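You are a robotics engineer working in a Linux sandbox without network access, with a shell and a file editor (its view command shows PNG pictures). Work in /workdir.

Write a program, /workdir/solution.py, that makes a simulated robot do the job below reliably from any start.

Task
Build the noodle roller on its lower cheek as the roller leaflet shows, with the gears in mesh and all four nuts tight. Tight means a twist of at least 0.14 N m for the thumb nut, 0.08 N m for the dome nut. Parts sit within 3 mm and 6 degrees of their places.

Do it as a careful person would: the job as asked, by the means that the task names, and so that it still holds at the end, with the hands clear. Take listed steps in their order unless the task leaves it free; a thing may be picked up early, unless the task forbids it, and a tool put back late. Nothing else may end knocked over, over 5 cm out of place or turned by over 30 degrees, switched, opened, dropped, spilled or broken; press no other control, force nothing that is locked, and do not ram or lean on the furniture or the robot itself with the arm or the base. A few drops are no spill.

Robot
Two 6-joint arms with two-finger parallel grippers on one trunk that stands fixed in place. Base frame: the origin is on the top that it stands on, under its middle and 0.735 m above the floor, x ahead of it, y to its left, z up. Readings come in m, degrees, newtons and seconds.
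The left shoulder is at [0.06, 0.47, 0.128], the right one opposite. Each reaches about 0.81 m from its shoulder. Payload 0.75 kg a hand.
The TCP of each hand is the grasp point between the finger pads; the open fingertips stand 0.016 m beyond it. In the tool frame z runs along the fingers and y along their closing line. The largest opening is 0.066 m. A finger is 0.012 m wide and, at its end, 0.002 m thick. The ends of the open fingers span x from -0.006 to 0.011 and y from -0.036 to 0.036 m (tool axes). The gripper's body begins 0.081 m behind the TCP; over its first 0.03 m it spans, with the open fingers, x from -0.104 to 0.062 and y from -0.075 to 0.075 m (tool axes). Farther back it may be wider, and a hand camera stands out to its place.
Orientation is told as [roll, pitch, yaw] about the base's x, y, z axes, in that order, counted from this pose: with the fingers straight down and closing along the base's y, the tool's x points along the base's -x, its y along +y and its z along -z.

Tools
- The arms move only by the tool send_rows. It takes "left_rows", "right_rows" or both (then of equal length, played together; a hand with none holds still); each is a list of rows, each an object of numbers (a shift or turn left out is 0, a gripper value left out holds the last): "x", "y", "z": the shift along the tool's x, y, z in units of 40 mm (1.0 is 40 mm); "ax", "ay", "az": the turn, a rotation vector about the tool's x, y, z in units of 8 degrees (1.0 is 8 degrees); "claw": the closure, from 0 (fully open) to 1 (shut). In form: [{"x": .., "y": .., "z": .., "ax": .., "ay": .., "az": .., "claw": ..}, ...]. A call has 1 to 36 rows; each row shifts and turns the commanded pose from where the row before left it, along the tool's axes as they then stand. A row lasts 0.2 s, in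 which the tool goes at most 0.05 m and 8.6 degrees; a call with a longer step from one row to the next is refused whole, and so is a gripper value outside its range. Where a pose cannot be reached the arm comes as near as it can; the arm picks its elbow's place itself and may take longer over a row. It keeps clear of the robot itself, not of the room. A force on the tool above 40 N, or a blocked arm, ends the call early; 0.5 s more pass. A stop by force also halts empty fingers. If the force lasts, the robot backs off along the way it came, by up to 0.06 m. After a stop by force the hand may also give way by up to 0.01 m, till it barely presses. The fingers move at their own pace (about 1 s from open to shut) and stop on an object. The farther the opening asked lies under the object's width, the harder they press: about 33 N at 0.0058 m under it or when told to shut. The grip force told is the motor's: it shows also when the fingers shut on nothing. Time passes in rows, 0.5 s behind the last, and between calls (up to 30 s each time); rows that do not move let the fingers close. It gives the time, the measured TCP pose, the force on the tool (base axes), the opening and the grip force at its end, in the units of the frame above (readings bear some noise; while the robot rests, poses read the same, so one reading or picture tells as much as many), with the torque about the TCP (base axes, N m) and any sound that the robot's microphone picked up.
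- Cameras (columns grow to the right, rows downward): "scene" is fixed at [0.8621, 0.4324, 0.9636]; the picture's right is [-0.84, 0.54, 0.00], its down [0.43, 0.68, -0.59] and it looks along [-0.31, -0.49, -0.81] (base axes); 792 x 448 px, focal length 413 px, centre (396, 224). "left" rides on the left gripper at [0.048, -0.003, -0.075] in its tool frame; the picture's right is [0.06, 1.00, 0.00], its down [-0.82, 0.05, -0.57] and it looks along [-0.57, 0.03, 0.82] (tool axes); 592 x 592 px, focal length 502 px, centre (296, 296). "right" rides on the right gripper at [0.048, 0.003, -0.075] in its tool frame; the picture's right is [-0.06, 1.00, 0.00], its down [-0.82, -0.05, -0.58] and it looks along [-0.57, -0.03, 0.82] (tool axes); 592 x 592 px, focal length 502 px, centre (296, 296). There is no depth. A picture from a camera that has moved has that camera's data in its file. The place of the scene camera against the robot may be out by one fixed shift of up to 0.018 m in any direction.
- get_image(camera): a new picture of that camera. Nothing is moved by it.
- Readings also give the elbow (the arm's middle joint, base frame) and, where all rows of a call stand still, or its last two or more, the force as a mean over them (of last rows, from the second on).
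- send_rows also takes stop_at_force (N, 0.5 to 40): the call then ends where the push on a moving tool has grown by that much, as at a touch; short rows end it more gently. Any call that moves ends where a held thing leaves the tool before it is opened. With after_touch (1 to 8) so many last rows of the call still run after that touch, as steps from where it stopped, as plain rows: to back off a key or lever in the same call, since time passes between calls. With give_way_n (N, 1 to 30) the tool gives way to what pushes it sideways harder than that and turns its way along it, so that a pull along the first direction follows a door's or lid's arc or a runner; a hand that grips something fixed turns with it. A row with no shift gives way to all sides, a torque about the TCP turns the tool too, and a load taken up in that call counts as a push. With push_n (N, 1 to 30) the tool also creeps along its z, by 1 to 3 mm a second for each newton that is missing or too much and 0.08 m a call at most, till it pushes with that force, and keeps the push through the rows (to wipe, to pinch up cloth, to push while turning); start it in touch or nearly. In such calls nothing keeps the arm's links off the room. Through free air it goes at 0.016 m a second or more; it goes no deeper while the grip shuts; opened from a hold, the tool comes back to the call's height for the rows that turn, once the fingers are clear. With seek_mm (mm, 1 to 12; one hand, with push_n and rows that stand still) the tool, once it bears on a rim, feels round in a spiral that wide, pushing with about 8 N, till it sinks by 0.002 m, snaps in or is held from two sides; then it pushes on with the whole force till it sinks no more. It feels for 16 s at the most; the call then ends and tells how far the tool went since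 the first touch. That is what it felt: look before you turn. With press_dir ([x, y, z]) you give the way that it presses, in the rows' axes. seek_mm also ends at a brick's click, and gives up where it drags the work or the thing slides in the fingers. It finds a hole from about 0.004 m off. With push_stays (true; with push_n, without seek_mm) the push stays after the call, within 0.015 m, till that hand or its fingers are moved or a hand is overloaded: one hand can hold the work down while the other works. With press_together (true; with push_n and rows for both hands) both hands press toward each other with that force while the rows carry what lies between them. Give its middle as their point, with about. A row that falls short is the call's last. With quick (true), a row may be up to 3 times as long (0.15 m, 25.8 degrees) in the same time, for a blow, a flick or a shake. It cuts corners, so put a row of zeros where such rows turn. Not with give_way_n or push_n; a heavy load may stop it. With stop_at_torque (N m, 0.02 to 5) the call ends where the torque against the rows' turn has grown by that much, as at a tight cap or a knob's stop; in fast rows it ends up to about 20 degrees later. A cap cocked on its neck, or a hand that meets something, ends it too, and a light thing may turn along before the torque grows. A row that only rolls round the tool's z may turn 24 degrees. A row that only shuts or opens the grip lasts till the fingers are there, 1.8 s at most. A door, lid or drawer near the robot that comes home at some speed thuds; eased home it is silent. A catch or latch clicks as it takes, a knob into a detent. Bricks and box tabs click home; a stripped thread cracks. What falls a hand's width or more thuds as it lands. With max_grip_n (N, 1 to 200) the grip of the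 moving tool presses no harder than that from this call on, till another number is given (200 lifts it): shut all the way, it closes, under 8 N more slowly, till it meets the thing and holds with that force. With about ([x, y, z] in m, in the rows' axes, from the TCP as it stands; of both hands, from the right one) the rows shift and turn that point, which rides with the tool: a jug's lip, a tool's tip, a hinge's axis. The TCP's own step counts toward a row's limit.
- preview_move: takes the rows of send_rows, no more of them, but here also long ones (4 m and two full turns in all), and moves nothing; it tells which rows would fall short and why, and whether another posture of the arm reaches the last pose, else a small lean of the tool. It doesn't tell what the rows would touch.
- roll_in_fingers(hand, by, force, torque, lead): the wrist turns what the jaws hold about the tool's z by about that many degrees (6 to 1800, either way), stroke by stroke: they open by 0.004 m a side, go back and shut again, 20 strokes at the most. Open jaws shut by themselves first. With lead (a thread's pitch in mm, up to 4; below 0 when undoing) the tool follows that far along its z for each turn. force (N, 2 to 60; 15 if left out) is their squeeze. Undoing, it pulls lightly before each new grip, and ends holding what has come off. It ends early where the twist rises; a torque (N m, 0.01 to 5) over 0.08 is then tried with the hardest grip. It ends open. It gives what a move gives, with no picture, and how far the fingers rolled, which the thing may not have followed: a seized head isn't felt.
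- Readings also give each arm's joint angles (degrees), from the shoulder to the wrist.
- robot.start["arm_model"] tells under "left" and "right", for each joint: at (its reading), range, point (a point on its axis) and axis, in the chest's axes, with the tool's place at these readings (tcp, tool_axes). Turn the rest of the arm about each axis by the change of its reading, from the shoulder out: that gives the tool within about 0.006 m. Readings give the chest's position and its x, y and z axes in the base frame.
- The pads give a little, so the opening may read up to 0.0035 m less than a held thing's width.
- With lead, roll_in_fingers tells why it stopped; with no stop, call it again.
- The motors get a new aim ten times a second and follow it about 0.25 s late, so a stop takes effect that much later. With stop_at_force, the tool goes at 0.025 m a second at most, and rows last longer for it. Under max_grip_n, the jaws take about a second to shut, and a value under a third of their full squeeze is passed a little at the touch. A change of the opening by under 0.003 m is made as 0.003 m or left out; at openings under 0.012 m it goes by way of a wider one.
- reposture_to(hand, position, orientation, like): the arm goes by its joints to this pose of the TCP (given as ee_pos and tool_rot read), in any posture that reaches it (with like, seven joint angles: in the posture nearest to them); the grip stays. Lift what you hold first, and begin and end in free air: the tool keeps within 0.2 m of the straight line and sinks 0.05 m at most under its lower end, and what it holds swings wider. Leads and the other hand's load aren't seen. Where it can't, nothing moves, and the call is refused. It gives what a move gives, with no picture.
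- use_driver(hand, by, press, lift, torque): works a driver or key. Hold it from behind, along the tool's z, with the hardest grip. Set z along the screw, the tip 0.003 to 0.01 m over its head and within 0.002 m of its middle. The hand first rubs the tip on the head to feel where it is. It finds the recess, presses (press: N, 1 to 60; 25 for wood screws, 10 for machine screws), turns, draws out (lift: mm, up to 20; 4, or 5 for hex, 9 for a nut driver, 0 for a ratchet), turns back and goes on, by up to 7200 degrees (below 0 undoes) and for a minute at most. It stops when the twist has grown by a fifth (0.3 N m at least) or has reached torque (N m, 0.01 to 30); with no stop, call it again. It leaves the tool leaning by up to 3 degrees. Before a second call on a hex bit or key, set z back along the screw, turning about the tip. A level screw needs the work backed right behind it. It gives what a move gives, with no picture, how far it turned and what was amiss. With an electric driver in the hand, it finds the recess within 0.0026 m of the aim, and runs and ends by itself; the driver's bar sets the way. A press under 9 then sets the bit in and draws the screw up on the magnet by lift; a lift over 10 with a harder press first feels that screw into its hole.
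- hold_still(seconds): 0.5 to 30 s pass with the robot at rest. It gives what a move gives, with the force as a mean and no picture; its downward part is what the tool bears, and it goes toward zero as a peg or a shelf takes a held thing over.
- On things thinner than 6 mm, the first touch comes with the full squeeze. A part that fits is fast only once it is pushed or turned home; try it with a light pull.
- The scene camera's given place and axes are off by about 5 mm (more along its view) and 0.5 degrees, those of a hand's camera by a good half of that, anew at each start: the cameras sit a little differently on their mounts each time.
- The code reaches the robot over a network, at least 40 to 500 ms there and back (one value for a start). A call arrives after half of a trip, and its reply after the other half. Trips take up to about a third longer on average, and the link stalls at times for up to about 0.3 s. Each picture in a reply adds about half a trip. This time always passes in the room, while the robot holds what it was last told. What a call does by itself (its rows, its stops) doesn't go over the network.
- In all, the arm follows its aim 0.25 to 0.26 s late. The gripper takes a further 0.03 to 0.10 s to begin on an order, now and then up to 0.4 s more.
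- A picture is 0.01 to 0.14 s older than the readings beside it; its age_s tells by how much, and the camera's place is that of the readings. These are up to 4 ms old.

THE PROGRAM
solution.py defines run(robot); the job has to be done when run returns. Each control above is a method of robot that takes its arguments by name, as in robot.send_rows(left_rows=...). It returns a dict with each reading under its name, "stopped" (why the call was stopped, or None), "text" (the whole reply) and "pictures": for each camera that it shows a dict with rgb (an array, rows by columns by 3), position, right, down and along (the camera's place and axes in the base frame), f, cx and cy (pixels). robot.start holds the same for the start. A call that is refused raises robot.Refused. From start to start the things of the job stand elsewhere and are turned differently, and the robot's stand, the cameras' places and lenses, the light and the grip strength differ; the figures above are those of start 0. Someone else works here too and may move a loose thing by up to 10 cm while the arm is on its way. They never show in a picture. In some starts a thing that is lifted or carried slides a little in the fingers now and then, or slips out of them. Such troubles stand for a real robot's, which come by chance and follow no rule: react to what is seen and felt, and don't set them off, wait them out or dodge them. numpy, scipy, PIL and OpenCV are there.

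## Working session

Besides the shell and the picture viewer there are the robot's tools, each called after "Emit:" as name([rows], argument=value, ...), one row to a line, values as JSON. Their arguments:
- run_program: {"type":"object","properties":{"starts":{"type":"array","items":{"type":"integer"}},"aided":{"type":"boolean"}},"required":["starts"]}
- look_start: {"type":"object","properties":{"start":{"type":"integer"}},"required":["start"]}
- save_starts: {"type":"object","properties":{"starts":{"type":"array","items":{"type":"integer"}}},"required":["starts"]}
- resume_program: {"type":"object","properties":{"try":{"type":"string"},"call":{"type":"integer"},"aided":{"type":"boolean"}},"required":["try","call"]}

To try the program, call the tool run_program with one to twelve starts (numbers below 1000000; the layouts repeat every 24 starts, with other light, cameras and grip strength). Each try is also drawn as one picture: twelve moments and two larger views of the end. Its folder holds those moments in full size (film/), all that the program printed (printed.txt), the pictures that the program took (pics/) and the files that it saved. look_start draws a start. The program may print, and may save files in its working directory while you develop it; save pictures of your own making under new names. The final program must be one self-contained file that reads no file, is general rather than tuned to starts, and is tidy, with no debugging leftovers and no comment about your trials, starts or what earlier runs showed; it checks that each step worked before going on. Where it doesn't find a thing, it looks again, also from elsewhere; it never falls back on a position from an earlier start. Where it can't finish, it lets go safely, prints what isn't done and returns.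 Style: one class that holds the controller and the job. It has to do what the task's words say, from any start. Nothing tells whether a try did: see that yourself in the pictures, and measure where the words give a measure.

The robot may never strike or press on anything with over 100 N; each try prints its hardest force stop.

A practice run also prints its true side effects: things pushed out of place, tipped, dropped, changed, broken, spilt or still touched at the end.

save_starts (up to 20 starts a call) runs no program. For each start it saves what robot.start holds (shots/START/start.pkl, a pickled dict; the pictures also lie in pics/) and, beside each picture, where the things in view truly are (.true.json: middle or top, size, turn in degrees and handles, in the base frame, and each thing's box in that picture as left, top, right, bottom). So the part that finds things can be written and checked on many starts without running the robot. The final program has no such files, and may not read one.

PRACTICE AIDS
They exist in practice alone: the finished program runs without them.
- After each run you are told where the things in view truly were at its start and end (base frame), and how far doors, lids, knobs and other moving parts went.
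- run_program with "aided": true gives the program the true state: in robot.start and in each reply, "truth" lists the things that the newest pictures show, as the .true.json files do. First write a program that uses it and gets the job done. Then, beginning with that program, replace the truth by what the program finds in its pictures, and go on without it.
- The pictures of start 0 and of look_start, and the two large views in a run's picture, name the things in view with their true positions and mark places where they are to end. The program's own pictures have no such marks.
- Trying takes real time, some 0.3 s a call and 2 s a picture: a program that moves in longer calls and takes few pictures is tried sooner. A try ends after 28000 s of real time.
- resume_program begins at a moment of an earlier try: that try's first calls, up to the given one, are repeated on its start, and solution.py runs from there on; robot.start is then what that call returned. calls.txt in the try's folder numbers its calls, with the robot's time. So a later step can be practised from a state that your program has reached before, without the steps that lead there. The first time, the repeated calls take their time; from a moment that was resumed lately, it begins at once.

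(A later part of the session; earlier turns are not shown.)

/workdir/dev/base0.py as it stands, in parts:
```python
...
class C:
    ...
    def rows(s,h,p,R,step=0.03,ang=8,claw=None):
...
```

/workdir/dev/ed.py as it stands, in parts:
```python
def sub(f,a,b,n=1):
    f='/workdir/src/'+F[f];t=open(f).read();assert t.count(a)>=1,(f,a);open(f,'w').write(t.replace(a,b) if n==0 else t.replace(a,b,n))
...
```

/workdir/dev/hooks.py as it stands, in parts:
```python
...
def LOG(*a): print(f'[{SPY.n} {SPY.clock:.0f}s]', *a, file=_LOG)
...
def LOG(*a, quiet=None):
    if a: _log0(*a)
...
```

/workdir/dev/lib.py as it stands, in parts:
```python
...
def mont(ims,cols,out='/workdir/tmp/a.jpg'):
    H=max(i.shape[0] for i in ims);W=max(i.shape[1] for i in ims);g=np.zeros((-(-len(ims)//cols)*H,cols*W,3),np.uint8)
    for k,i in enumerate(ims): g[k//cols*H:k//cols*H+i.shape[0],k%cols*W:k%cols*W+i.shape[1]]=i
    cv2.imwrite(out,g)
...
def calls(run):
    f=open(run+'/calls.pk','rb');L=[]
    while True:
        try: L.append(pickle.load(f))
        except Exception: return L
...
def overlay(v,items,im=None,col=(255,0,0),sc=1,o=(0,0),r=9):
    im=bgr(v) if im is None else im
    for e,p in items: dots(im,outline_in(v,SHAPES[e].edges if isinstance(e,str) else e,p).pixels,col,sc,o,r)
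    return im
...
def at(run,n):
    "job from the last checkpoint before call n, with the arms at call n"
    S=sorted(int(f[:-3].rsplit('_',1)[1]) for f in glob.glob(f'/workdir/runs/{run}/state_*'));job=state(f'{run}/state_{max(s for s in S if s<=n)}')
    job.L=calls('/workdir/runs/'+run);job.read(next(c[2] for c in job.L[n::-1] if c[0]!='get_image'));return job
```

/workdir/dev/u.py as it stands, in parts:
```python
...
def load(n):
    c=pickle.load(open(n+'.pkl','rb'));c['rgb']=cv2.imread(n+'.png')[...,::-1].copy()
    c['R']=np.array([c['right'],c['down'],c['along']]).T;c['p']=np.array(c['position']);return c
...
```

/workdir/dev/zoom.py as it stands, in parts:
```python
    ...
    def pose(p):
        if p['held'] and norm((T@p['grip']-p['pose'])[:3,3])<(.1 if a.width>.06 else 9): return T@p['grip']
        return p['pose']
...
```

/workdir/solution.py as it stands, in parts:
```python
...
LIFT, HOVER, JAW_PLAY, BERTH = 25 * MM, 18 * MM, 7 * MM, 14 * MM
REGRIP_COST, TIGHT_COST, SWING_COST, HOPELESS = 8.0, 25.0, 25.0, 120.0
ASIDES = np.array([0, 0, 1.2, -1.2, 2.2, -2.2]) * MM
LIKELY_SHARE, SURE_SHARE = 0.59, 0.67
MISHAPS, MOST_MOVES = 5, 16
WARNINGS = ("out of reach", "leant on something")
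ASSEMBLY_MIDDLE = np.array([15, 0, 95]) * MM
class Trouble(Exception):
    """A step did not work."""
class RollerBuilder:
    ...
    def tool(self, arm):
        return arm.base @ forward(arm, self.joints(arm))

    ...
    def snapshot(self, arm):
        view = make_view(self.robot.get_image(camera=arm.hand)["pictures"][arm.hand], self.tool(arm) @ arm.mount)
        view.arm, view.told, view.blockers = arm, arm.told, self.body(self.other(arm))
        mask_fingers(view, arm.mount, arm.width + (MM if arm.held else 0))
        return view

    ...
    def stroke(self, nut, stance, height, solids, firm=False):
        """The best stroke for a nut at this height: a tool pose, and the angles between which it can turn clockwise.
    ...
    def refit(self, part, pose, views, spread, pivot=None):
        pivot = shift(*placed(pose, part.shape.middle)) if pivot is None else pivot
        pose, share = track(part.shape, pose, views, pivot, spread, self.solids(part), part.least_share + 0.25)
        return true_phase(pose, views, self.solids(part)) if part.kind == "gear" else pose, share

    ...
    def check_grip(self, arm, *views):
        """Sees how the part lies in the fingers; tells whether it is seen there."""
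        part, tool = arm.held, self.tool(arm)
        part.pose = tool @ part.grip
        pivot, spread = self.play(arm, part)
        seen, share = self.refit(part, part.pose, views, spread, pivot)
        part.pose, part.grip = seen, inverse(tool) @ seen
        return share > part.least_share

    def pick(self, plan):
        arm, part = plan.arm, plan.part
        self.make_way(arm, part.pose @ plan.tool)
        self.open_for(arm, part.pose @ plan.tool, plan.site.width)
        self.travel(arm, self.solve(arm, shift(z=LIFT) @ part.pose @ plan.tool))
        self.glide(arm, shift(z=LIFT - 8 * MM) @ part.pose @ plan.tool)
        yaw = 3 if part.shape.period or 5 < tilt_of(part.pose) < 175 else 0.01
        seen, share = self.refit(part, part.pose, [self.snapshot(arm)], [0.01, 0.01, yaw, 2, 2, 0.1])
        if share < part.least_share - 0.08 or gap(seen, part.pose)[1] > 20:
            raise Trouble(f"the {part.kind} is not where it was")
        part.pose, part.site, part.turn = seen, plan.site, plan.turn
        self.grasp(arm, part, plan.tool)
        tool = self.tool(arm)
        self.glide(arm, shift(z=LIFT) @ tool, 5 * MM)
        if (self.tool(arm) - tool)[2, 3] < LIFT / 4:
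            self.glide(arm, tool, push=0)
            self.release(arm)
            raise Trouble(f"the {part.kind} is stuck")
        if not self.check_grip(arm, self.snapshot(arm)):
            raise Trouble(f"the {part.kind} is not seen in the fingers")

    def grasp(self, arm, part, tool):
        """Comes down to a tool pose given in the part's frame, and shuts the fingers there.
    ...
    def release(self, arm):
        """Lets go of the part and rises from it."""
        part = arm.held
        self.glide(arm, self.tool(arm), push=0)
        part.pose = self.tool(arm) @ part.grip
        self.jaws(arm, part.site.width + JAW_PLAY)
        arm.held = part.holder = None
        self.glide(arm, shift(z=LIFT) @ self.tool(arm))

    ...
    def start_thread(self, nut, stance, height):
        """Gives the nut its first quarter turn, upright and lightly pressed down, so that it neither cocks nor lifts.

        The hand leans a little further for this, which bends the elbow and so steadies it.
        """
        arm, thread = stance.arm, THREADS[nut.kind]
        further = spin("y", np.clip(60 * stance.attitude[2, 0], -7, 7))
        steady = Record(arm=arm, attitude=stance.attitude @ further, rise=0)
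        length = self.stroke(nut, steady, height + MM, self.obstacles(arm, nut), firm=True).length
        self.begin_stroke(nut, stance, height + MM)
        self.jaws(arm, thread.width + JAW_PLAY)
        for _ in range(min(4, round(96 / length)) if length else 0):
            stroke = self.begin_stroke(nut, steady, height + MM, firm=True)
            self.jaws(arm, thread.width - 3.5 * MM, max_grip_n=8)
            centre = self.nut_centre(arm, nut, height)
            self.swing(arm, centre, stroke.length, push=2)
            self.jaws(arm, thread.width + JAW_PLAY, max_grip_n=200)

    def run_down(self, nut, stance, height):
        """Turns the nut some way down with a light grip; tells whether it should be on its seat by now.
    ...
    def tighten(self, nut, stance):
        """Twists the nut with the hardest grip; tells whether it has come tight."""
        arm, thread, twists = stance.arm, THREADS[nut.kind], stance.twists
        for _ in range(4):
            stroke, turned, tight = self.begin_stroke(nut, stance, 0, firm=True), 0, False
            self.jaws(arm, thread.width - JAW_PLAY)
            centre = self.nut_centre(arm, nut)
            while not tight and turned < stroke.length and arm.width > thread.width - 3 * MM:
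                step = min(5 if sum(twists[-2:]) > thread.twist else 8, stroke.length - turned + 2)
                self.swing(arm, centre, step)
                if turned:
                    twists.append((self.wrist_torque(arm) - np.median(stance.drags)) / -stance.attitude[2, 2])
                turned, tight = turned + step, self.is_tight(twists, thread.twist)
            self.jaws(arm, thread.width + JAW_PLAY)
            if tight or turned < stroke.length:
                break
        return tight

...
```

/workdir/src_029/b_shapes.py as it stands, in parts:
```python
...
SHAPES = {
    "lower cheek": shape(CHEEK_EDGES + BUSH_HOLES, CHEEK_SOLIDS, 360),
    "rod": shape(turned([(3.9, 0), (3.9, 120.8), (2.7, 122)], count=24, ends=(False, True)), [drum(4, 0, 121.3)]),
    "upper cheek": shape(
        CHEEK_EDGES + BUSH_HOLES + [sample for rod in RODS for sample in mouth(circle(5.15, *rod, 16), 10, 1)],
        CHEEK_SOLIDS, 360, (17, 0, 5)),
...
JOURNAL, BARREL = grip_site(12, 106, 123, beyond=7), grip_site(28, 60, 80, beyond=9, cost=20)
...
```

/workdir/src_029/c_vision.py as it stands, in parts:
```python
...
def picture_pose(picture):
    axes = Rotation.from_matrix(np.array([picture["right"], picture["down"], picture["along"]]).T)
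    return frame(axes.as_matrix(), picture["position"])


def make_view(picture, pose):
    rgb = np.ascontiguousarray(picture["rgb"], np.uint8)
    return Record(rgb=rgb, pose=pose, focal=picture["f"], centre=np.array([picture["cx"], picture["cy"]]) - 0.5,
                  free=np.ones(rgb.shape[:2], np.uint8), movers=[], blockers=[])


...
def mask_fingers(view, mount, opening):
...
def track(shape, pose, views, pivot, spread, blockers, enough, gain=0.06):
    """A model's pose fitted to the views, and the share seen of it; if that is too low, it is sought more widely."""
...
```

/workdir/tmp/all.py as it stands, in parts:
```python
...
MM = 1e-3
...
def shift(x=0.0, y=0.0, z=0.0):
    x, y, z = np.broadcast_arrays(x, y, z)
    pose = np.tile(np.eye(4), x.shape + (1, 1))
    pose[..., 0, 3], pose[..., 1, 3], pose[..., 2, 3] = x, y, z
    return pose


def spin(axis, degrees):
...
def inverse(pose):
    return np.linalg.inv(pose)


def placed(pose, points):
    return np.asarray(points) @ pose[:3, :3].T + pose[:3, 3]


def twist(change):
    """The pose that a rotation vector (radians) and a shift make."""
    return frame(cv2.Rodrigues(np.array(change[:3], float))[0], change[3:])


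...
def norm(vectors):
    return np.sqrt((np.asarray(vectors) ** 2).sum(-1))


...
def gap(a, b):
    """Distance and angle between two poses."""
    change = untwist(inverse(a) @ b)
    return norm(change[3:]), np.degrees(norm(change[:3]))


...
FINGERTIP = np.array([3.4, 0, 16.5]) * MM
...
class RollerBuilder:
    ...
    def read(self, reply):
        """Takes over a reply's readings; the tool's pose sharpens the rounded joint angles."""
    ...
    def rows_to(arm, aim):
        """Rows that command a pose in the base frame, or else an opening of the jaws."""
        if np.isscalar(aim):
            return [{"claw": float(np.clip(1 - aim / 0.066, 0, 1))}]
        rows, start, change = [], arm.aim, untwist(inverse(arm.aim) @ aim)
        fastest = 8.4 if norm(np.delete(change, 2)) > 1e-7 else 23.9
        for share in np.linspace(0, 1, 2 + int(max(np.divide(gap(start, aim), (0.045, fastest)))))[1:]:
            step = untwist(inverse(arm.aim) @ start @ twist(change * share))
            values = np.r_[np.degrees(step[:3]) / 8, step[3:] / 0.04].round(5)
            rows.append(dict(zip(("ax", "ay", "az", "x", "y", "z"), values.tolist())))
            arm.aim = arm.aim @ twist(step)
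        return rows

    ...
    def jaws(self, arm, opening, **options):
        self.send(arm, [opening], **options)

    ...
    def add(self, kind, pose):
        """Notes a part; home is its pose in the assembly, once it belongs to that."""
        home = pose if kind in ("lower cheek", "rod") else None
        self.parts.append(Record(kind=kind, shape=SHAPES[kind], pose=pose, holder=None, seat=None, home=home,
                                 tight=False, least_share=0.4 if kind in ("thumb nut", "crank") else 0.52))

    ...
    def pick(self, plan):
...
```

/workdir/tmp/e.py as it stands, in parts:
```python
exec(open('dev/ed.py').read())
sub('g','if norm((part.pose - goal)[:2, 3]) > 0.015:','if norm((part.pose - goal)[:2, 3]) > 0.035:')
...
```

```bash
cd /workdir; grep -n "def snapshot" -A22 src/d_control.py; grep -n "def add" -A10 src/*.py; grep -n "def picture_pose" -A6 src/*.py; grep -n "HEAD_START" src/*.py; grep -n "def scan" -A22 src/c_vision.py; grep -n "def search_standing" -A16 src/c_vision.py; grep -n "roller" src/b_shapes.py; ls runs/029_start118/pics | grep png | sort -n | sed -n '44,56p' | tr '\n' ' '; ls runs/029_start125/pics | grep png | sort -n | awk -F_ '$1>190 && $1<290' | tr '\n' ' '
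```

```text
323:    def snapshot(self, arm):
324-        view = make_view(self.robot.get_image(camera=arm.hand)["pictures"][arm.hand], self.tool(arm) @ arm.mount)
325-        view.arm, view.told, view.blockers = arm, arm.told, self.body(self.other(arm))
326-        mask_fingers(view, arm.mount, arm.width + (MM if arm.held else 0))
327-        return view
328-
329-    def viewpoint(self, arm, target, swing, slant, distance, lowest=0.0):
330-        """Joint angles that aim the camera at a point, or None.
331-
332-        It looks as nearly as it can at this slant from straight down, and swung aside from the arm's direction.
333-        """
334-        direction = spin("z", heading(target - placed(arm.base, arm.shoulder)) + swing) @ spin("y", 180 - slant)
335-        poses = leaning(*grid(np.arange(0, 360, 10), np.arange(-60, 90, 5)))
336-        cameras = poses @ arm.mount @ spin("x", 6)
337-        poses[:, :3, 3] = target - cameras[:, :3, 2] * distance - cameras[:, :3, 3]
338-        joints = self.solve(arm, poses)
339-        cost = np.degrees(np.arccos(np.clip(cameras[:, :3, 2] @ direction[:3, 2], -1, 1)))
340-        cost += 0.04 * np.abs(joints - self.joints(arm)).sum(1)
341-        usable, solids = np.flatnonzero((self.margin(arm, joints) > 2) & (poses[:, 2, 3] > lowest)), self.obstacles(arm)
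342-        return next((joints[index] for index in sorted(usable, key=cost.item)
343-                     if self.room(arm, joints[index], solids, FULL_OPENING) > 0.012), None)
344-
345-    def look(self, arm, *aim, **options):
src/d_control.py:414:    def add(self, kind, pose):
src/d_control.py-415-        """Notes a part; home is its pose in the assembly, once it belongs to that."""
src/d_control.py-416-        home = pose if kind in ("lower cheek", "rod") else None
src/d_control.py-417-        self.parts.append(Record(kind=kind, shape=SHAPES[kind], pose=pose, holder=None, seat=None, home=home,
src/d_control.py-418-                                 tight=False, least_share=0.4 if kind in ("thumb nut", "crank") else 0.52))
src/d_control.py-419-
src/d_control.py-420-    def survey(self, arm):
src/d_control.py-421-        """Photographs the arm's half of the table, and calibrates the arm on these pictures."""
src/d_control.py-422-        side, given_mount, views = -SIDE[arm.hand], arm.mount, []
src/d_control.py-423-        for number, (x, y, swing, slant) in enumerate(SURVEY):
src/d_control.py-424-            target = np.array([x, side * y, 15]) * MM
src/c_vision.py:5:def picture_pose(picture):
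src/c_vision.py-6-    axes = Rotation.from_matrix(np.array([picture["right"], picture["down"], picture["along"]]).T)
src/c_vision.py-7-    return frame(axes.as_matrix(), picture["position"])
src/c_vision.py-8-
src/c_vision.py-9-
src/c_vision.py-10-def make_view(picture, pose):
src/c_vision.py-11-    rgb = np.ascontiguousarray(picture["rgb"], np.uint8)
src/b_shapes.py:215:HEAD_START = 3  # degrees by which the rollers are set back, since tightening the dome nut turns them on
src/b_shapes.py:218:    seat("short roller", SHORT_AXLE, 16, 13, "bush", yaw=15 - HEAD_START),
src/b_shapes.py:219:    seat("long roller", LONG_AXLE, 16, 13, "bush", yaw=HEAD_START),
421:def scan(shape, pose, views, pivot, spread, blockers):
422-    """A few unlike poses, out of many within a wide spread, at which a model's outline lies best on edges."""
423-    def scored(changes):
424-        motions = shift(*changes[:, 3:].T)
425-        motions[:, :3, :3] = Rotation.from_rotvec(changes[:, :3]).as_matrix()
426-        motions, scores = pivot @ motions @ inverse(pivot), np.zeros(len(changes))
427-        for view, maps, outline in sights:
428-            every = 1 + len(outline.points) // 200
429-            points = outline.points[::every] @ motions[:, :3, :3].swapaxes(1, 2) + motions[:, None, :3, 3]
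430-            pixels = np.clip(project(view, points) + 1.5, 0, np.array(maps.shape[:0:-1]) - 1).astype(int)
431-            directions = np.round(heading(outline.normals[::every]) / 22.5).astype(int) % 8
432-            scores += maps[directions, pixels[..., 1], pixels[..., 0]] @ outline.lengths[::every] * every
433-        order = np.argsort(-scores)[:400]
434-        return changes[order], motions[order] @ pose
435-
436-    def unlike(poses, count):
437-        middles, axes = poses[:, :3] @ np.r_[shape.middle, 1], poses[:, :3, 2 * (shape.period < 360):3]
438-        marks, kept = np.c_[middles, 0.6 * shape.radius * axes.reshape(len(poses), -1)], [0]
439-        for index, mark in enumerate(marks):
440-            if len(kept) < count and norm(marks[kept] - mark).min() > 2.5 * MM / sharpness:
441-                kept.append(index)
442-        return kept
443-
506:def search_standing(shape, views, place, reach, blockers, ground):
507-    """The same for a tall part that stands on end."""
508-    pose, views = shift(*place[:2], ground), varied(views, place, 4)
509-    return track(shape, pose, views, pose, [0.9, 0.9, 8, reach / MM / 7, reach / MM / 7, 0.5], blockers, 0.7)
510-
511-
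512-def search_cheek(views, place, lower_cheek, blockers):
513-    """The same for the upper cheek, however it lies: it is first laid over as much red as it can cover."""
514-    def covered(poses):
515-        points, total = plate @ poses[:, :3, :3].swapaxes(1, 2) + poses[:, None, :3, 3], 0
516-        for view, paint in zip(views, paints):
517-            ray = view.pose[:3, 3] - poses[:, :3, 3]
518-            area = (np.abs((unit(ray) * poses[:, :3, 2]).sum(1)) + 0.2) / norm(ray) ** 2
519-            total += area * sample(paint, project(view, points)).mean(1)
520-        return total
521-
522-    shape, paints = SHAPES["upper cheek"], []
83:def roller_shape(square_top, thread_top=None):
136:    "short roller": roller_shape(134),
137:    "long roller": roller_shape(149, 159),
149:KIT_PLACES = [("lower cheek", (0, 0, 12)), ("upper cheek", (30, 265, 26)), ("long roller", (60, -210, 14.3)),
150:              ("short roller", (60, -290, 14.3)), ("sleeve", (-35, -190, 12)), ("sleeve", (-35, -250, 12)),
183:    "short roller": [JOURNAL, BARREL],
184:    "long roller": [JOURNAL, BARREL],
202:TURNING = KEYED + ("short roller", "long roller")
215:HEAD_START = 3  # degrees by which the rollers are set back, since tightening the dome nut turns them on
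218:    seat("short roller", SHORT_AXLE, 16, 13, "bush", yaw=15 - HEAD_START),
219:    seat("long roller", LONG_AXLE, 16, 13, "bush", yaw=HEAD_START),
222:    seat("bush", SHORT_AXLE, 122, 28, "short roller"), seat("bush", LONG_AXLE, 122, 53, "long roller"),
224:    seat("gear", SHORT_AXLE, 139, 11, "short roller", yaw=15), seat("gear", LONG_AXLE, 139, 36, "long roller"),
225:    seat("crank", LONG_AXLE, 149, 26, "long roller", yaw=180),
226:    seat("dome nut", LONG_AXLE, 165, 10, "long roller"),
170_right.png 177_right.png 183_right.png 186_right.png 187_left.png 197_right.png 198_left.png 204_right.png 211_right.png 214_right.png 220_right.png 267_right.png 319_right.png 193_right.png 194_left.png 200_right.png 205_right.png 208_right.png 241_right.png 259_right.png 262_right.png 265_right.png 271_right.png 278_right.png 282_right.png 283_left.png 
```

```bash
cd /workdir; cat > tmp/e1.py <<'E'
exec(open('dev/ed.py').read())
sub('d','''        """Rows that command a pose in the base frame, or else an opening of the jaws."""
''','''        """Rows that command a pose in the base frame, or else an opening of the jaws.

        The robot takes a row to 0.1 mm and 0.01 degrees; what is rounded off is carried over to the next row.
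        """
''')
sub('d','''        fastest = 8.4 if norm(np.delete(change, 2)) > 1e-7 else 23.9
''','''        only_rolls = abs(change[2]) > 0.1 and norm(np.delete(change, 2)) < 2.5e-4
        change, fastest = (change * np.eye(6)[2], 23.9) if only_rolls else (change, 8.4)
''')
sub('d','''            values = np.r_[np.degrees(step[:3]) / 8, step[3:] / 0.04].round(5)
            rows.append(dict(zip(("ax", "ay", "az", "x", "y", "z"), values.tolist())))
            arm.aim = arm.aim @ twist(step)
''','''            turn, move = np.degrees(step[:3]).round(2), step[3:].round(4)
            rows.append(dict(zip(("ax", "ay", "az", "x", "y", "z"), np.r_[turn / 8, move / 0.04].tolist())))
            arm.aim = arm.aim @ twist(np.r_[np.radians(turn), move])
''')
E
python3 tmp/e1.py; sed -n 83,96p src/b_shapes.py; grep -n "^JOURNAL" -A1 src/b_shapes.py; sed -n 10,18p src/c_vision.py
cat > tmp/rs.py <<'E'
exec(open('/workdir/dev/lib.py').read())
job=at('026_start73',500);arm=job.arms['right'];shape=SHAPES['long roller'];ims=[]
def V(s,n,w):
    j=json.load(open(f'runs/029_start{s}/pics/{n}_right.json'));j['rgb']=cv2.imread(f'runs/029_start{s}/pics/{n}_right.png')[...,::-1]
    v=make_view(j,picture_pose(j));v.arm=arm;v.blockers=[];mask_fingers(v,arm.mount,w);return v
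for s,a,b,w in ((118,204,211,.009),(125,200,205,.009),(125,271,278,.012)):
    va,vb=V(s,a,.03),V(s,b,w);ta,tb=[v.pose@inverse(arm.mount) for v in (va,vb)]
    best=None
    for yaw in (0,30,60):
      for dz in (8,14):
        g=shift(*placed(ta,FINGERTIP)-(0,0,dz*MM)-JOURNAL.centre)@spin('z',yaw)
        f=track(shape,g,[va],shift(*placed(g,JOURNAL.centre)),[2,2,8,3,3,3],[],.9)
        if best is None or f[1]>best[1]: best=f
    seen=best[0];print(s,a,'share %.2f'%best[1],'hand rise',(tb-ta)[:3,3]*1e3,'journal-tip',(placed(seen,JOURNAL.centre)-placed(ta,FINGERTIP))*1e3)
    fits=[]
    for dz in (0,5,10,15,20):
        g=shift(z=dz*MM)@seen
        f=track(shape,g,[vb],shift(*placed(g,JOURNAL.centre)),[1.5,1.5,4,2,2,1.5],[],.77);fits.append(f)
        print('   ',dz,'%.2f'%f[1],(placed(f[0],JOURNAL.centre)-placed(seen,JOURNAL.centre))*1e3,(f[0]-seen)[:3,3]*1e3)
    f=max(fits,key=lambda f:f[1])
    ims+=[cv2.resize(overlay(va,[(shape,seen)]),(500,500)),cv2.resize(overlay(vb,[(shape,f[0])]),(500,500))]
mont(ims[::2]+ims[1::2],3)
E
OMP_NUM_THREADS=1 timeout 200 python3 tmp/rs.py
```

```text
def roller_shape(square_top, thread_top=None):
    edges = (turned([(4.9, 0), (6, 1.1), (6, 13)], count=24) + prism(circle(14), 13, 103.4, spacing=3)
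             + prism(circle(6, count=24), 103.4, 123)
             + loft([(square(7.7), 123), (square(7.7), square_top - 0.5), (square(6.8), square_top)]))
    solids = [drum(6, 1, 13), drum(14, 13, 103.4), drum(6, 103.4, 123),
              block((-3.8, -3.8, 123), (3.8, 3.8, square_top - 0.5))]
    if thread_top:
        edges += turned([(2.85, square_top), (2.85, thread_top - 1.2), (1.7, thread_top)], count=16)
        solids.append(drum(2.85, square_top, thread_top - 0.8))
    return shape(edges, solids, 90)


BOARD_TOP = 12 * MM
RODS = [(58, 0), (0, 64), (0, -64)]
174:JOURNAL, BARREL = grip_site(12, 106, 123, beyond=7), grip_site(28, 60, 80, beyond=9, cost=20)
175-OFF_TOOTH_COST = 6 * (AZIMUTHS % 30 > 0)
def make_view(picture, pose):
    rgb = np.ascontiguousarray(picture["rgb"], np.uint8)
    return Record(rgb=rgb, pose=pose, focal=picture["f"], centre=np.array([picture["cx"], picture["cy"]]) - 0.5,
                  free=np.ones(rgb.shape[:2], np.uint8), movers=[], blockers=[])


def project(view, points):
    local = (points - view.pose[:3, 3]) @ view.pose[:3, :3]
    return local[..., :2] / np.maximum(local[..., 2:], 5 * MM) * view.focal + view.centre
118 204 share 0.80 hand rise [ 0.33  3.06 12.86] journal-tip [ -2.     6.31 -14.47]
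    0 0.78 [ 0.58 -2.36 -0.02] [ 0.03 -2.84  0.01]
    5 0.51 [-0.93 -1.88  4.35] [-0.46 -2.92  4.44]
    10 0.67 [ 0.43 -2.36  0.44] [ 0.02 -2.92  0.47]
    15 0.42 [-13.62  -3.24   6.75] [ 0.62 -2.19  7.95]
    20 0.52 [-3.26 -1.52  7.11] [-0.59 -0.73  7.16]Traceback (most recent call last):
  File "/workdir/tmp/rs.py", line 21, in <module>
    ims+=[cv2.resize(overlay(va,[(shape,seen)]),(500,500)),cv2.resize(overlay(vb,[(shape,f[0])]),(500,500))]
                     ~~~~~~~^^^^^^^^^^^^^^^^^^^
  File "<string>", line 26, in overlay
  File "/workdir/tmp/all.py", line 582, in outline_in
    sight = placed(inverse(pose), view.pose[:3, 3]) - edges[:, :3]
                                                      ~~~~~^^^^^^^
TypeError: 'types.SimpleNamespace' object is not subscriptable
```

View /workdir/tmp/a.jpg

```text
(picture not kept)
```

```bash
cd /workdir; sed -i 's/\[(shape,seen)\]/[(shape.edges,seen)]/; s/\[(shape,f\[0\])\]/[(shape.edges,f[0])]/' tmp/rs.py; sed -n 24,28p dev/lib.py | cut -c1-250; OMP_NUM_THREADS=1 timeout 200 python3 tmp/rs.py; awk '{d=$2-p; p=$2; if ($1>=160 && $1<=200) printf "%s%.1f ", ($4=="get_image"?"\n["$1"]i":""), d} END{print ""}' runs/029_start118/calls.txt;  awk '{d=$2-p; p=$2; if ($1>=160 && $1<=250) printf "%s%.1f ", ($4=="get_image"?"\n["$1"]i":""), d} END{print ""}' runs/029_start125/calls.txt
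```

```text
def overlay(v,items,im=None,col=(255,0,0),sc=1,o=(0,0),r=9):
    im=bgr(v) if im is None else im
    for e,p in items: dots(im,outline_in(v,SHAPES[e].edges if isinstance(e,str) else e,p).pixels,col,sc,o,r)
    return im
def LOG(*a,quiet=None):
118 204 share 0.80 hand rise [ 0.33  3.06 12.86] journal-tip [ -2.     6.31 -14.47]
    0 0.78 [ 0.58 -2.36 -0.02] [ 0.03 -2.84  0.01]
    5 0.51 [-0.93 -1.88  4.35] [-0.46 -2.92  4.44]
    10 0.67 [ 0.43 -2.36  0.44] [ 0.02 -2.92  0.47]
    15 0.42 [-13.62  -3.24   6.75] [ 0.62 -2.19  7.95]
    20 0.52 [-3.26 -1.52  7.11] [-0.59 -0.73  7.16]
125 200 share 0.73 hand rise [-0.99  0.72  7.94] journal-tip [ -0.8   -0.17 -18.71]
    0 0.80 [-0.05 -0.18 -1.4 ] [-0.41 -0.34 -1.41]
    5 0.62 [-1.2  -0.02  2.66] [-0.93  0.04  2.67]
    10 0.39 [-12.4   -7.04  -3.63] [-14.53 -10.33  -3.53]
    15 0.41 [-10.61   2.17   2.3 ] [-8.15 10.12  2.39]
    20 0.45 [-16.93  -0.68   5.83] [-31.39  -2.13   6.1 ]
125 271 share 0.77 hand rise [-0.29  0.24  6.76] journal-tip [ -0.29  -0.44 -18.32]
    0 0.42 [-0.06 -0.43  0.81] [ 1.73 -0.52  0.92]
    5 0.50 [ 0.16 -0.28  5.78] [ 0.8  -0.21  5.81]
    10 0.74 [-0.99  0.61 19.74] [-1.36  0.35 19.73]
    15 0.74 [-1.02  0.59 19.8 ] [-1.38  0.28 19.8 ]
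    20 0.74 [-1.05  0.61 19.86] [-1.36  0.32 19.85]

[160]i0.0 
[161]i0.1 2.6 1.4 1.2 3.2 1.2 0.8 1.3 2.0 
[170]i0.1 
[171]i0.1 4.3 8.0 2.1 0.8 
[176]i0.1 1.2 0.8 0.8 1.2 1.5 
[182]i0.1 1.0 2.4 
[185]i0.1 2.0 1.7 1.6 0.8 1.7 
[191]i0.1 1.8 1.3 1.4 1.4 1.4 1.4 1.4 1.4 1.4 
1.4 1.2 1.2 0.8 1.0 2.0 
[166]i0.1 
[167]i0.2 5.8 8.0 2.0 1.0 
[172]i0.1 1.3 0.8 1.2 1.8 
[177]i0.1 1.1 1.5 
[180]i0.1 2.9 1.6 1.4 1.3 3.2 1.4 1.5 1.4 1.4 1.2 3.2 1.4 1.2 3.3 1.4 1.6 1.2 3.2 1.4 1.4 1.2 3.2 1.4 1.5 1.4 1.2 3.2 0.8 1.7 
[210]i0.1 1.9 1.4 1.4 1.2 1.2 1.2 3.3 3.2 3.2 0.8 1.0 1.4 3.7 1.2 1.5 
[226]i0.0 3.8 0.8 
[229]i0.1 3.7 0.8 
[232]i0.1 6.5 1.2 6.7 1.1 
[237]i0.0 1.4 0.8 0.8 0.8 1.2 1.8 
[244]i0.1 9.4 1.5 
[247]i0.1 
[248]i0.1 2.8 1.2 
```

View /workdir/tmp/a.jpg

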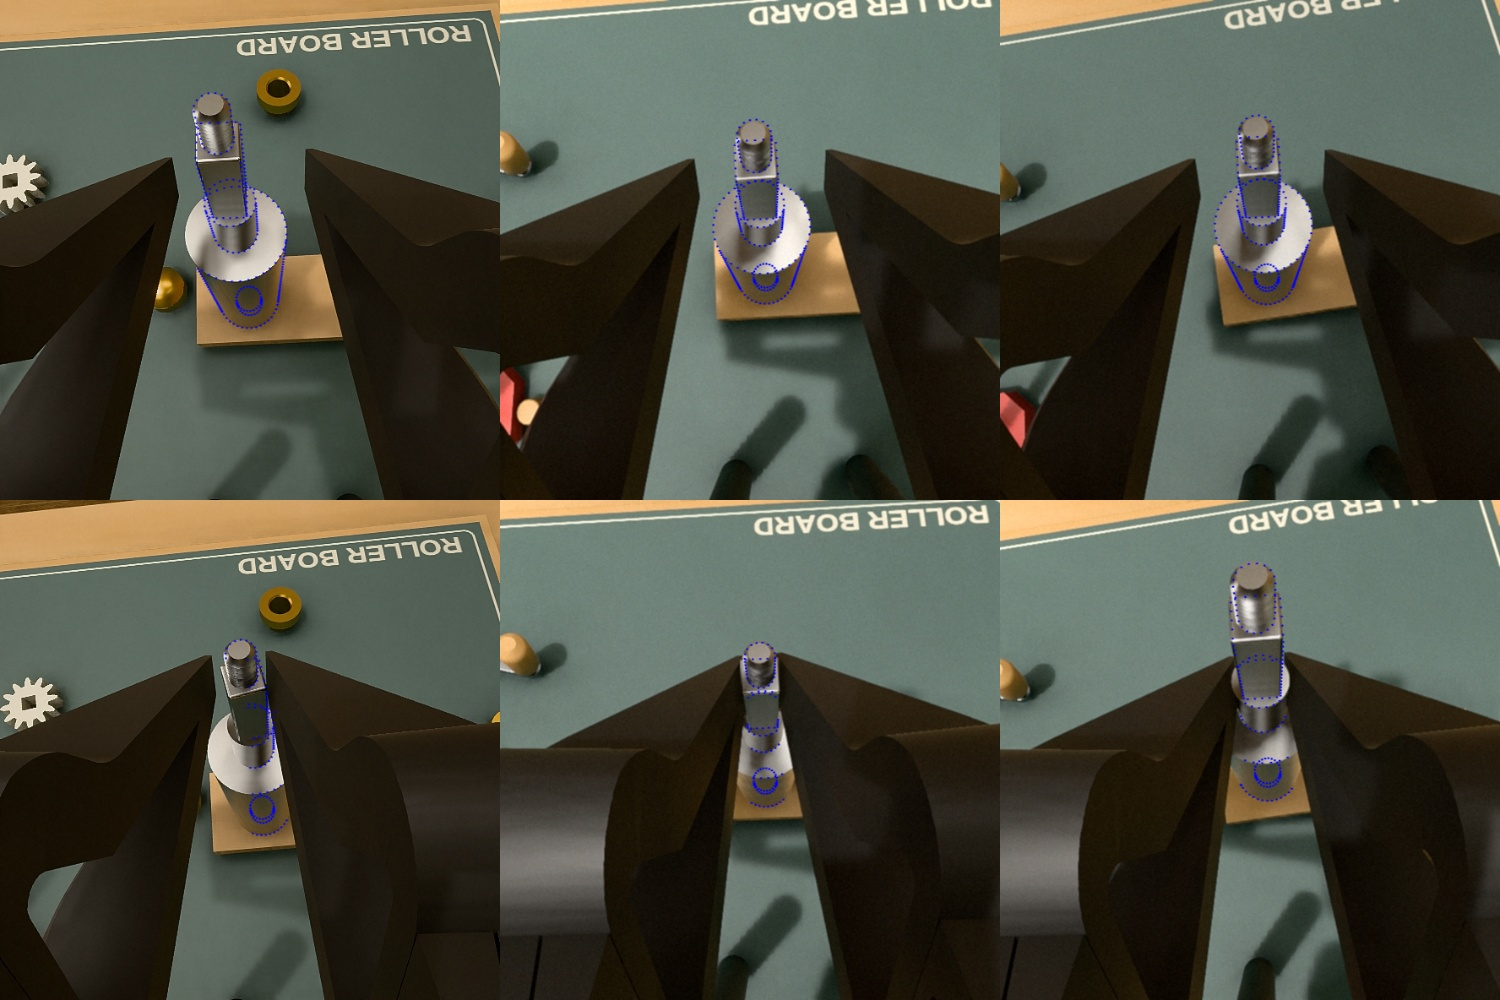

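```bash
cd /workdir; cat > tmp/e2.py <<'E'
exec(open('dev/ed.py').read())
sub('g','''        """Sees how the part lies in the fingers; tells whether it is seen there."""
''','''        """Sees how the part lies in the fingers, where a roller may have slid far down; tells whether it is seen."""
''')
sub('g','''        seen, share = self.refit(part, part.pose, views, spread, pivot)
        LOG('grip',''','''        seen, share = self.refit(part, part.pose, views, spread, pivot)
        if share <= part.least_share and part.site is JOURNAL:
            fits = [self.refit(part, guess, views, spread, pivot) for guess in part.pose @ shift(z=-SLIDES)]
            seen, share = max([(seen, share)] + [fit for fit in fits if fit[1] > SURE_SHARE], key=lambda fit: fit[1])
        LOG('grip',''')
sub('g','''        if not self.check_grip(arm, self.snapshot(arm)):
            raise Trouble(f"the {part.kind} is not seen in the fingers")

    def grasp''','''        view = self.snapshot(arm)
        if not self.check_grip(arm, view) or norm((part.pose - seen) @ np.r_[part.site.centre, 1]) < LIFT / 5:
            if self.refit(part, seen, [view], [1.5, 1.5, yaw, 2, 2, 1.5])[1] > LIKELY_SHARE:
                part.grip = inverse(self.tool(arm)) @ seen
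                self.release(arm)
            raise Trouble(f"the {part.kind} has not come up in the fingers")

    def grasp''')
sub('g','''        part = arm.held
        turns = spin("z", np.arange(0, 360,''','''        part = arm.held
        if part.site is JOURNAL:
            self.check_grip(arm, self.snapshot(arm))
        turns = spin("z", np.arange(0, 360,''')
sub('d','''ASIDES = np.array([0, 0, 1.2, -1.2, 2.2, -2.2]) * MM
''','''ASIDES = np.array([0, 0, 1.2, -1.2, 2.2, -2.2]) * MM
SLIDES = np.arange(6, 32, 5) * MM
''')
sub('d','''MISHAPS, MOST_MOVES = 5, 16
''','''MISHAPS, MOST_MOVES, MOST_WRINGING = 5, 16, 1080
''')
sub('d','''                                 tight=False, least_share''','''                                 tight=False, wrung=0, least_share''')
sub('h','''        """Twists the nut with the hardest grip; tells whether it has come tight."""
''','''        """Twists the seated nut with the hardest grip; tells whether it has come tight.

        The wrist's torque shows that; failing that, the nut has stood firm while this grip slid round it for turns.
        """
''')
sub('h','''            self.jaws(arm, thread.width + JAW_PLAY)
            if tight or turned < stroke.length:
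                break
        return tight
''','''            self.jaws(arm, thread.width + JAW_PLAY)
            if tight or turned < stroke.length:
                break
            nut.wrung += turned
            if nut.wrung > MOST_WRINGING:
                print(f"The twist of a {nut.kind} cannot be read; it is as tight as the hardest grip gets it.")
                return True
        return tight
''')
E
python3 tmp/e2.py; grep -n "\.site = \|site=" src/*.py | head; grep -n "^def shift" -A6 src/a_geometry.py; dev/build.sh && python3 dev/lint.py solution.py; diff tmp/solution_029.py solution.py; for d in runs/026_* runs/027_*; do [ -f $d/calls.txt ] && echo -n "L$(( ${d##*start} % 24 )):$(( ($(stat -c %Y $d/calls.pk) - $(stat -c %Y $d/solution.py))/60 ))min "; done
```

```text
src/f_planning.py:75:                        bound, plan = cost, Record(cost=cost, part=part, arm=arm, site=site, tool=site.tools[first[k]],
25:def shift(x=0.0, y=0.0, z=0.0):
26-    x, y, z = np.broadcast_arrays(x, y, z)
27-    pose = np.tile(np.eye(4), x.shape + (1, 1))
28-    pose[..., 0, 3], pose[..., 1, 3], pose[..., 2, 3] = x, y, z
29-    return pose
30-
31-
2545 solution.py
undefined set()
unused global ['_', '__init__']
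attr never read {None}
2546 lines; >120: 0 >125: 0 120
1133a1134
> SLIDES = np.arange(6, 32, 5) * MM
1135c1136
< MISHAPS, MOST_MOVES = 5, 16
---
> MISHAPS, MOST_MOVES, MOST_WRINGING = 5, 16, 1080
1195c1196,1199
<         """Rows that command a pose in the base frame, or else an opening of the jaws."""
---
>         """Rows that command a pose in the base frame, or else an opening of the jaws.
> 
>         The robot takes a row to 0.1 mm and 0.01 degrees; what is rounded off is carried over to the next row.
>         """
1199c1203,1204
<         fastest = 8.4 if norm(np.delete(change, 2)) > 1e-7 else 23.9
---
>         only_rolls = abs(change[2]) > 0.1 and norm(np.delete(change, 2)) < 2.5e-4
>         change, fastest = (change * np.eye(6)[2], 23.9) if only_rolls else (change, 8.4)
1202,1204c1207,1209
<             values = np.r_[np.degrees(step[:3]) / 8, step[3:] / 0.04].round(5)
<             rows.append(dict(zip(("ax", "ay", "az", "x", "y", "z"), values.tolist())))
<             arm.aim = arm.aim @ twist(step)
---
>             turn, move = np.degrees(step[:3]).round(2), step[3:].round(4)
>             rows.append(dict(zip(("ax", "ay", "az", "x", "y", "z"), np.r_[turn / 8, move / 0.04].tolist())))
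>             arm.aim = arm.aim @ twist(np.r_[np.radians(turn), move])
1539c1544
<                                  tight=False, least_share=0.4 if kind in ("thumb nut", "crank") else 0.52))
---
>                                  tight=False, wrung=0, least_share=0.4 if kind in ("thumb nut", "crank") else 0.52))
1905c1910
<         """Sees how the part lies in the fingers; tells whether it is seen there."""
---
>         """Sees how the part lies in the fingers, where a roller may have slid far down; tells whether it is seen."""
1909a1915,1917
>         if share <= part.least_share and part.site is JOURNAL:
>             fits = [self.refit(part, guess, views, spread, pivot) for guess in part.pose @ shift(z=-SLIDES)]
>             seen, share = max([(seen, share)] + [fit for fit in fits if fit[1] > SURE_SHARE], key=lambda fit: fit[1])
1931,1932c1939,1944
<         if not self.check_grip(arm, self.snapshot(arm)):
<             raise Trouble(f"the {part.kind} is not seen in the fingers")
---
>         view = self.snapshot(arm)
>         if not self.check_grip(arm, view) or norm((part.pose - seen) @ np.r_[part.site.centre, 1]) < LIFT / 5:
>             if self.refit(part, seen, [view], [1.5, 1.5, yaw, 2, 2, 1.5])[1] > LIKELY_SHARE:
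>                 part.grip = inverse(self.tool(arm)) @ seen
>                 self.release(arm)
>             raise Trouble(f"the {part.kind} has not come up in the fingers")
1991a2004,2005
>         if part.site is JOURNAL:
>             self.check_grip(arm, self.snapshot(arm))
2306c2320,2323
<         """Twists the nut with the hardest grip; tells whether it has come tight."""
---
>         """Twists the seated nut with the hardest grip; tells whether it has come tight.
> 
>         The wrist's torque shows that; failing that, the nut has stood firm while this grip slid round it for turns.
>         """
2320a2338,2341
>             nut.wrung += turned
>             if nut.wrung > MOST_WRINGING:
>                 print(f"The twist of a {nut.kind} cannot be read; it is as tight as the hardest grip gets it.")
>                 return True
L1:148min L3:173min L5:93min L7:98min L9:100min L11:100min L12:145min L14:117min L15:167min L16:97min L17:98min L18:107min L4:133min L10:159min L13:132min L19:163min L20:125min L22:134min L2:215min 
```

```bash
cd /workdir; cat tmp/smoke.py | cut -c1-260; (FINAL=1 L=TROUBLE OMP_NUM_THREADS=1 timeout 400 python3 tmp/smoke.py 20 | tail -8 | cut -c1-300)
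```

```text
# whole job offline with a fake arm and no vision
exec(open('/workdir/dev/fake.py').read())
MISHAPS=0;CHECK=lambda *a:0
_L=LOG
LOG=lambda *a,**k:a and a[0] in os.environ.get('L','').split(',') and _L('  ',*a)
def upto(s):
    job=layout(s)
    for st in SEATS[:int(os.environ['DOME'])]:
        p=next((p for p in job.parts if p.kind==st.kind and p.home is None),None)
        if p is None: job.add(st.kind,st.pose);p=job.parts[-1]
        p.seat,p.turn,p.tight=st,np.eye(4),True;p.mate=min(job.fitted(st.mate), key=lambda mate: norm((mate.home - st.pose)[:3, 3]));p.pose=p.home=st.pose
    return job
for s in map(int,sys.argv[1:]):
    job=layout(s) if 'DOME' not in os.environ else upto(s);fake(job);t=time.time();job.robot.Refused=KeyError;job.reply=dict(job.reply)
    job.snapshot=lambda a:Record();job.refit=lambda p,pose,*a:(pose,.8);job.synchronise=lambda a:0
    def inspect(arm,p):
        if p.holder: p.pose=job.tool(arm)@p.grip
        else: p.pose=shift(z=(.005 if p.home is None else (p.home-p.seat.pose)[2,3])*(p.kind in THREADS))@job.seat_pose(p)
        for m in job.fitted(): m.pose=m.home
        return .8
    job.inspect=inspect
    job.wrist_torque=lambda a:.4 if 'tighten' in [f.name for f in traceback.extract_stack()] else .09
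    def sb(turn): raise Trouble('search')
    job.search_bench=sb
    try:
        job.build()
        job.withdraw();r=[bool(np.abs(job.joints(a)-PARKED)[:3].max()<6) for a in job.arms.values()]
    except Exception as e: r=([s.kind for s in job.open_seats()[:1]],repr(e),[f'{f.name}:{f.lineno}' for f in traceback.extract_tb(e.__traceback__)])
    print(s,r,'calls',job.n,'sim %.0fs cpu %.0fs'%(job.rows*.2,time.time()-t),flush=True)
20 [True, True] calls 565 sim 1288s cpu 103s
```

```bash
cd /workdir; cat > tmp/t5.py <<'E'
import os,re;os.environ['FINAL']='1'
exec(open('/workdir/dev/lib.py').read())
rng=np.random.default_rng(1);arm=Record(aim=np.eye(4));T=np.eye(4);worst=0;counts=set()
for k in range(400):
    aim=twist(np.r_[rng.normal(0,.4,3),rng.normal(0,.1,3)]) if k%2 else arm.aim@twist(rng.normal(0,.001,6))
    a,b=aim@spin('z',[-47,47]);seq=[aim]+[a,b]*4
    for i,g in enumerate(seq):
        rows=RollerBuilder.rows_to(arm,g)
        if i>1: counts.add(len(rows))
        for r in rows:
            t=(np.array([r['ax'],r['ay'],r['az']])*8).round(2);m=(np.array([r['x'],r['y'],r['z']])*.04).round(4)
            assert norm(m)<=.05 and (norm(t)<=8.6 or (not t[:2].any() and not m.any() and abs(t[2])<=24)),r
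            T=T@twist(np.r_[np.radians(t),m])
        worst=np.maximum(worst,gap(T,g))
print('rows',counts,worst*[1e3,1],rows[0])
job=at('026_start73',500);arm=job.arms['right'];shape=SHAPES['long roller'];job.solids=lambda *a:[]
def V(s,n,w):
    j=json.load(open(f'runs/029_start{s}/pics/{n}_right.json'));j['rgb']=cv2.imread(f'runs/029_start{s}/pics/{n}_right.png')[...,::-1]
    v=make_view(j,picture_pose(j));v.arm=arm;v.blockers=[];mask_fingers(v,arm.mount,w);return v
for s,a,b,w,rise in ((118,204,211,.014,25),(125,200,205,.009,25),(125,271,278,.012,20)):
    va,vb=V(s,a,.03),V(s,b,w);ta,tb=[v.pose@inverse(arm.mount) for v in (va,vb)]
    seen=max((track(shape,g,[va],shift(*placed(g,JOURNAL.centre)),[2,2,8,3,3,3],[],.9) for g in shift(*placed(ta,FINGERTIP)-(0,0,14*MM)-JOURNAL.centre)@spin('z',[0,30,60])),key=lambda f:f[1])[0]
    job.add('long roller',seen);p=job.parts[-1];views=[va,vb];cur=[shift(z=-rise*MM)@tb]
    job.snapshot=lambda a:views.pop(0);job.tool=lambda a:cur[0]
    job.make_way=job.open_for=job.travel=job.settle=lambda *a,**k:0
    def glide(a,g,*x,**k):
        if a.held: cur[0]=tb
    def jaws(a,o,**k): a.width=max(o,.011);print('   jaws',o)
    job.glide,job.jaws=glide,jaws;arm.held=None;t=time.time()
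    try: job.pick(Record(arm=arm,part=p,tool=inverse(seen)@cur[0],site=JOURNAL,turn=np.eye(4)));print(s,b,'ok',(p.pose-seen)[:3,3]*1e3)
    except Trouble as e: print(s,b,e,'held',arm.held is not None,(p.pose-seen)[:3,3]*1e3,'%.1fs'%(time.time()-t))
R={}
for f in glob.glob('runs/02[67]_*/log.txt'):
    L=calls(f[:-8]);pk=False
    for l in open(f):
        m=re.match(r'\[(\d+) \d+s\] +(pick|grip) ([a-z ]+?) (left|right|\[)',l)
        if m and m[2]=='pick': pk=m[4]
        elif m and pk:
            n=int(m[1]);S=[c[2] for c in L[max(n-6,0):n+1] if c[0]=='send_rows'];R.setdefault(m[3],[]).append((S[-1][pk+'_ee_pos'][2]-S[-2][pk+'_ee_pos'][2])*1e3);pk=False
print({k:np.round(np.percentile(v,[0,10,50]),1).tolist() for k,v in R.items()})
E
OMP_NUM_THREADS=1 timeout 250 python3 tmp/t5.py
```

```text
rows {4} [0.08 0.01] {'ax': 0.0, 'ay': 0.0, 'az': 2.9375, 'x': -0.0, 'y': 0.0, 'z': 0.0}
   jaws 0
   jaws 0.019
118 211 the long roller has not come up in the fingers held False [-0.01 -0.    0.  ] 1.1s
   jaws 0
   jaws 0.019
125 205 the long roller has not come up in the fingers held False [ 0. -0. -0.] 0.9s
   jaws 0
125 278 ok [-1.38  0.27 19.86]
{'bush': [20.7, 23.2, 24.7], 'short roller': [18.1, 19.4, 21.4], 'long roller': [20.4, 21.3, 23.6], 'sleeve': [22.6, 24.1, 25.4], 'upper cheek': [17.6, 19.0, 21.0], 'thumb nut': [22.5, 23.6, 25.4], 'gear': [18.3, 23.4, 25.0], 'crank': [21.7, 22.5, 24.1], 'dome nut': [19.6, 21.7, 24.3]}
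```

```bash
cd /workdir; cp -r src src_030; cp solution.py tmp/solution_030.py; grep -c "LOG(" solution.py; python3 -c "import solution; print('ok')"
```

```text
0
ok
```

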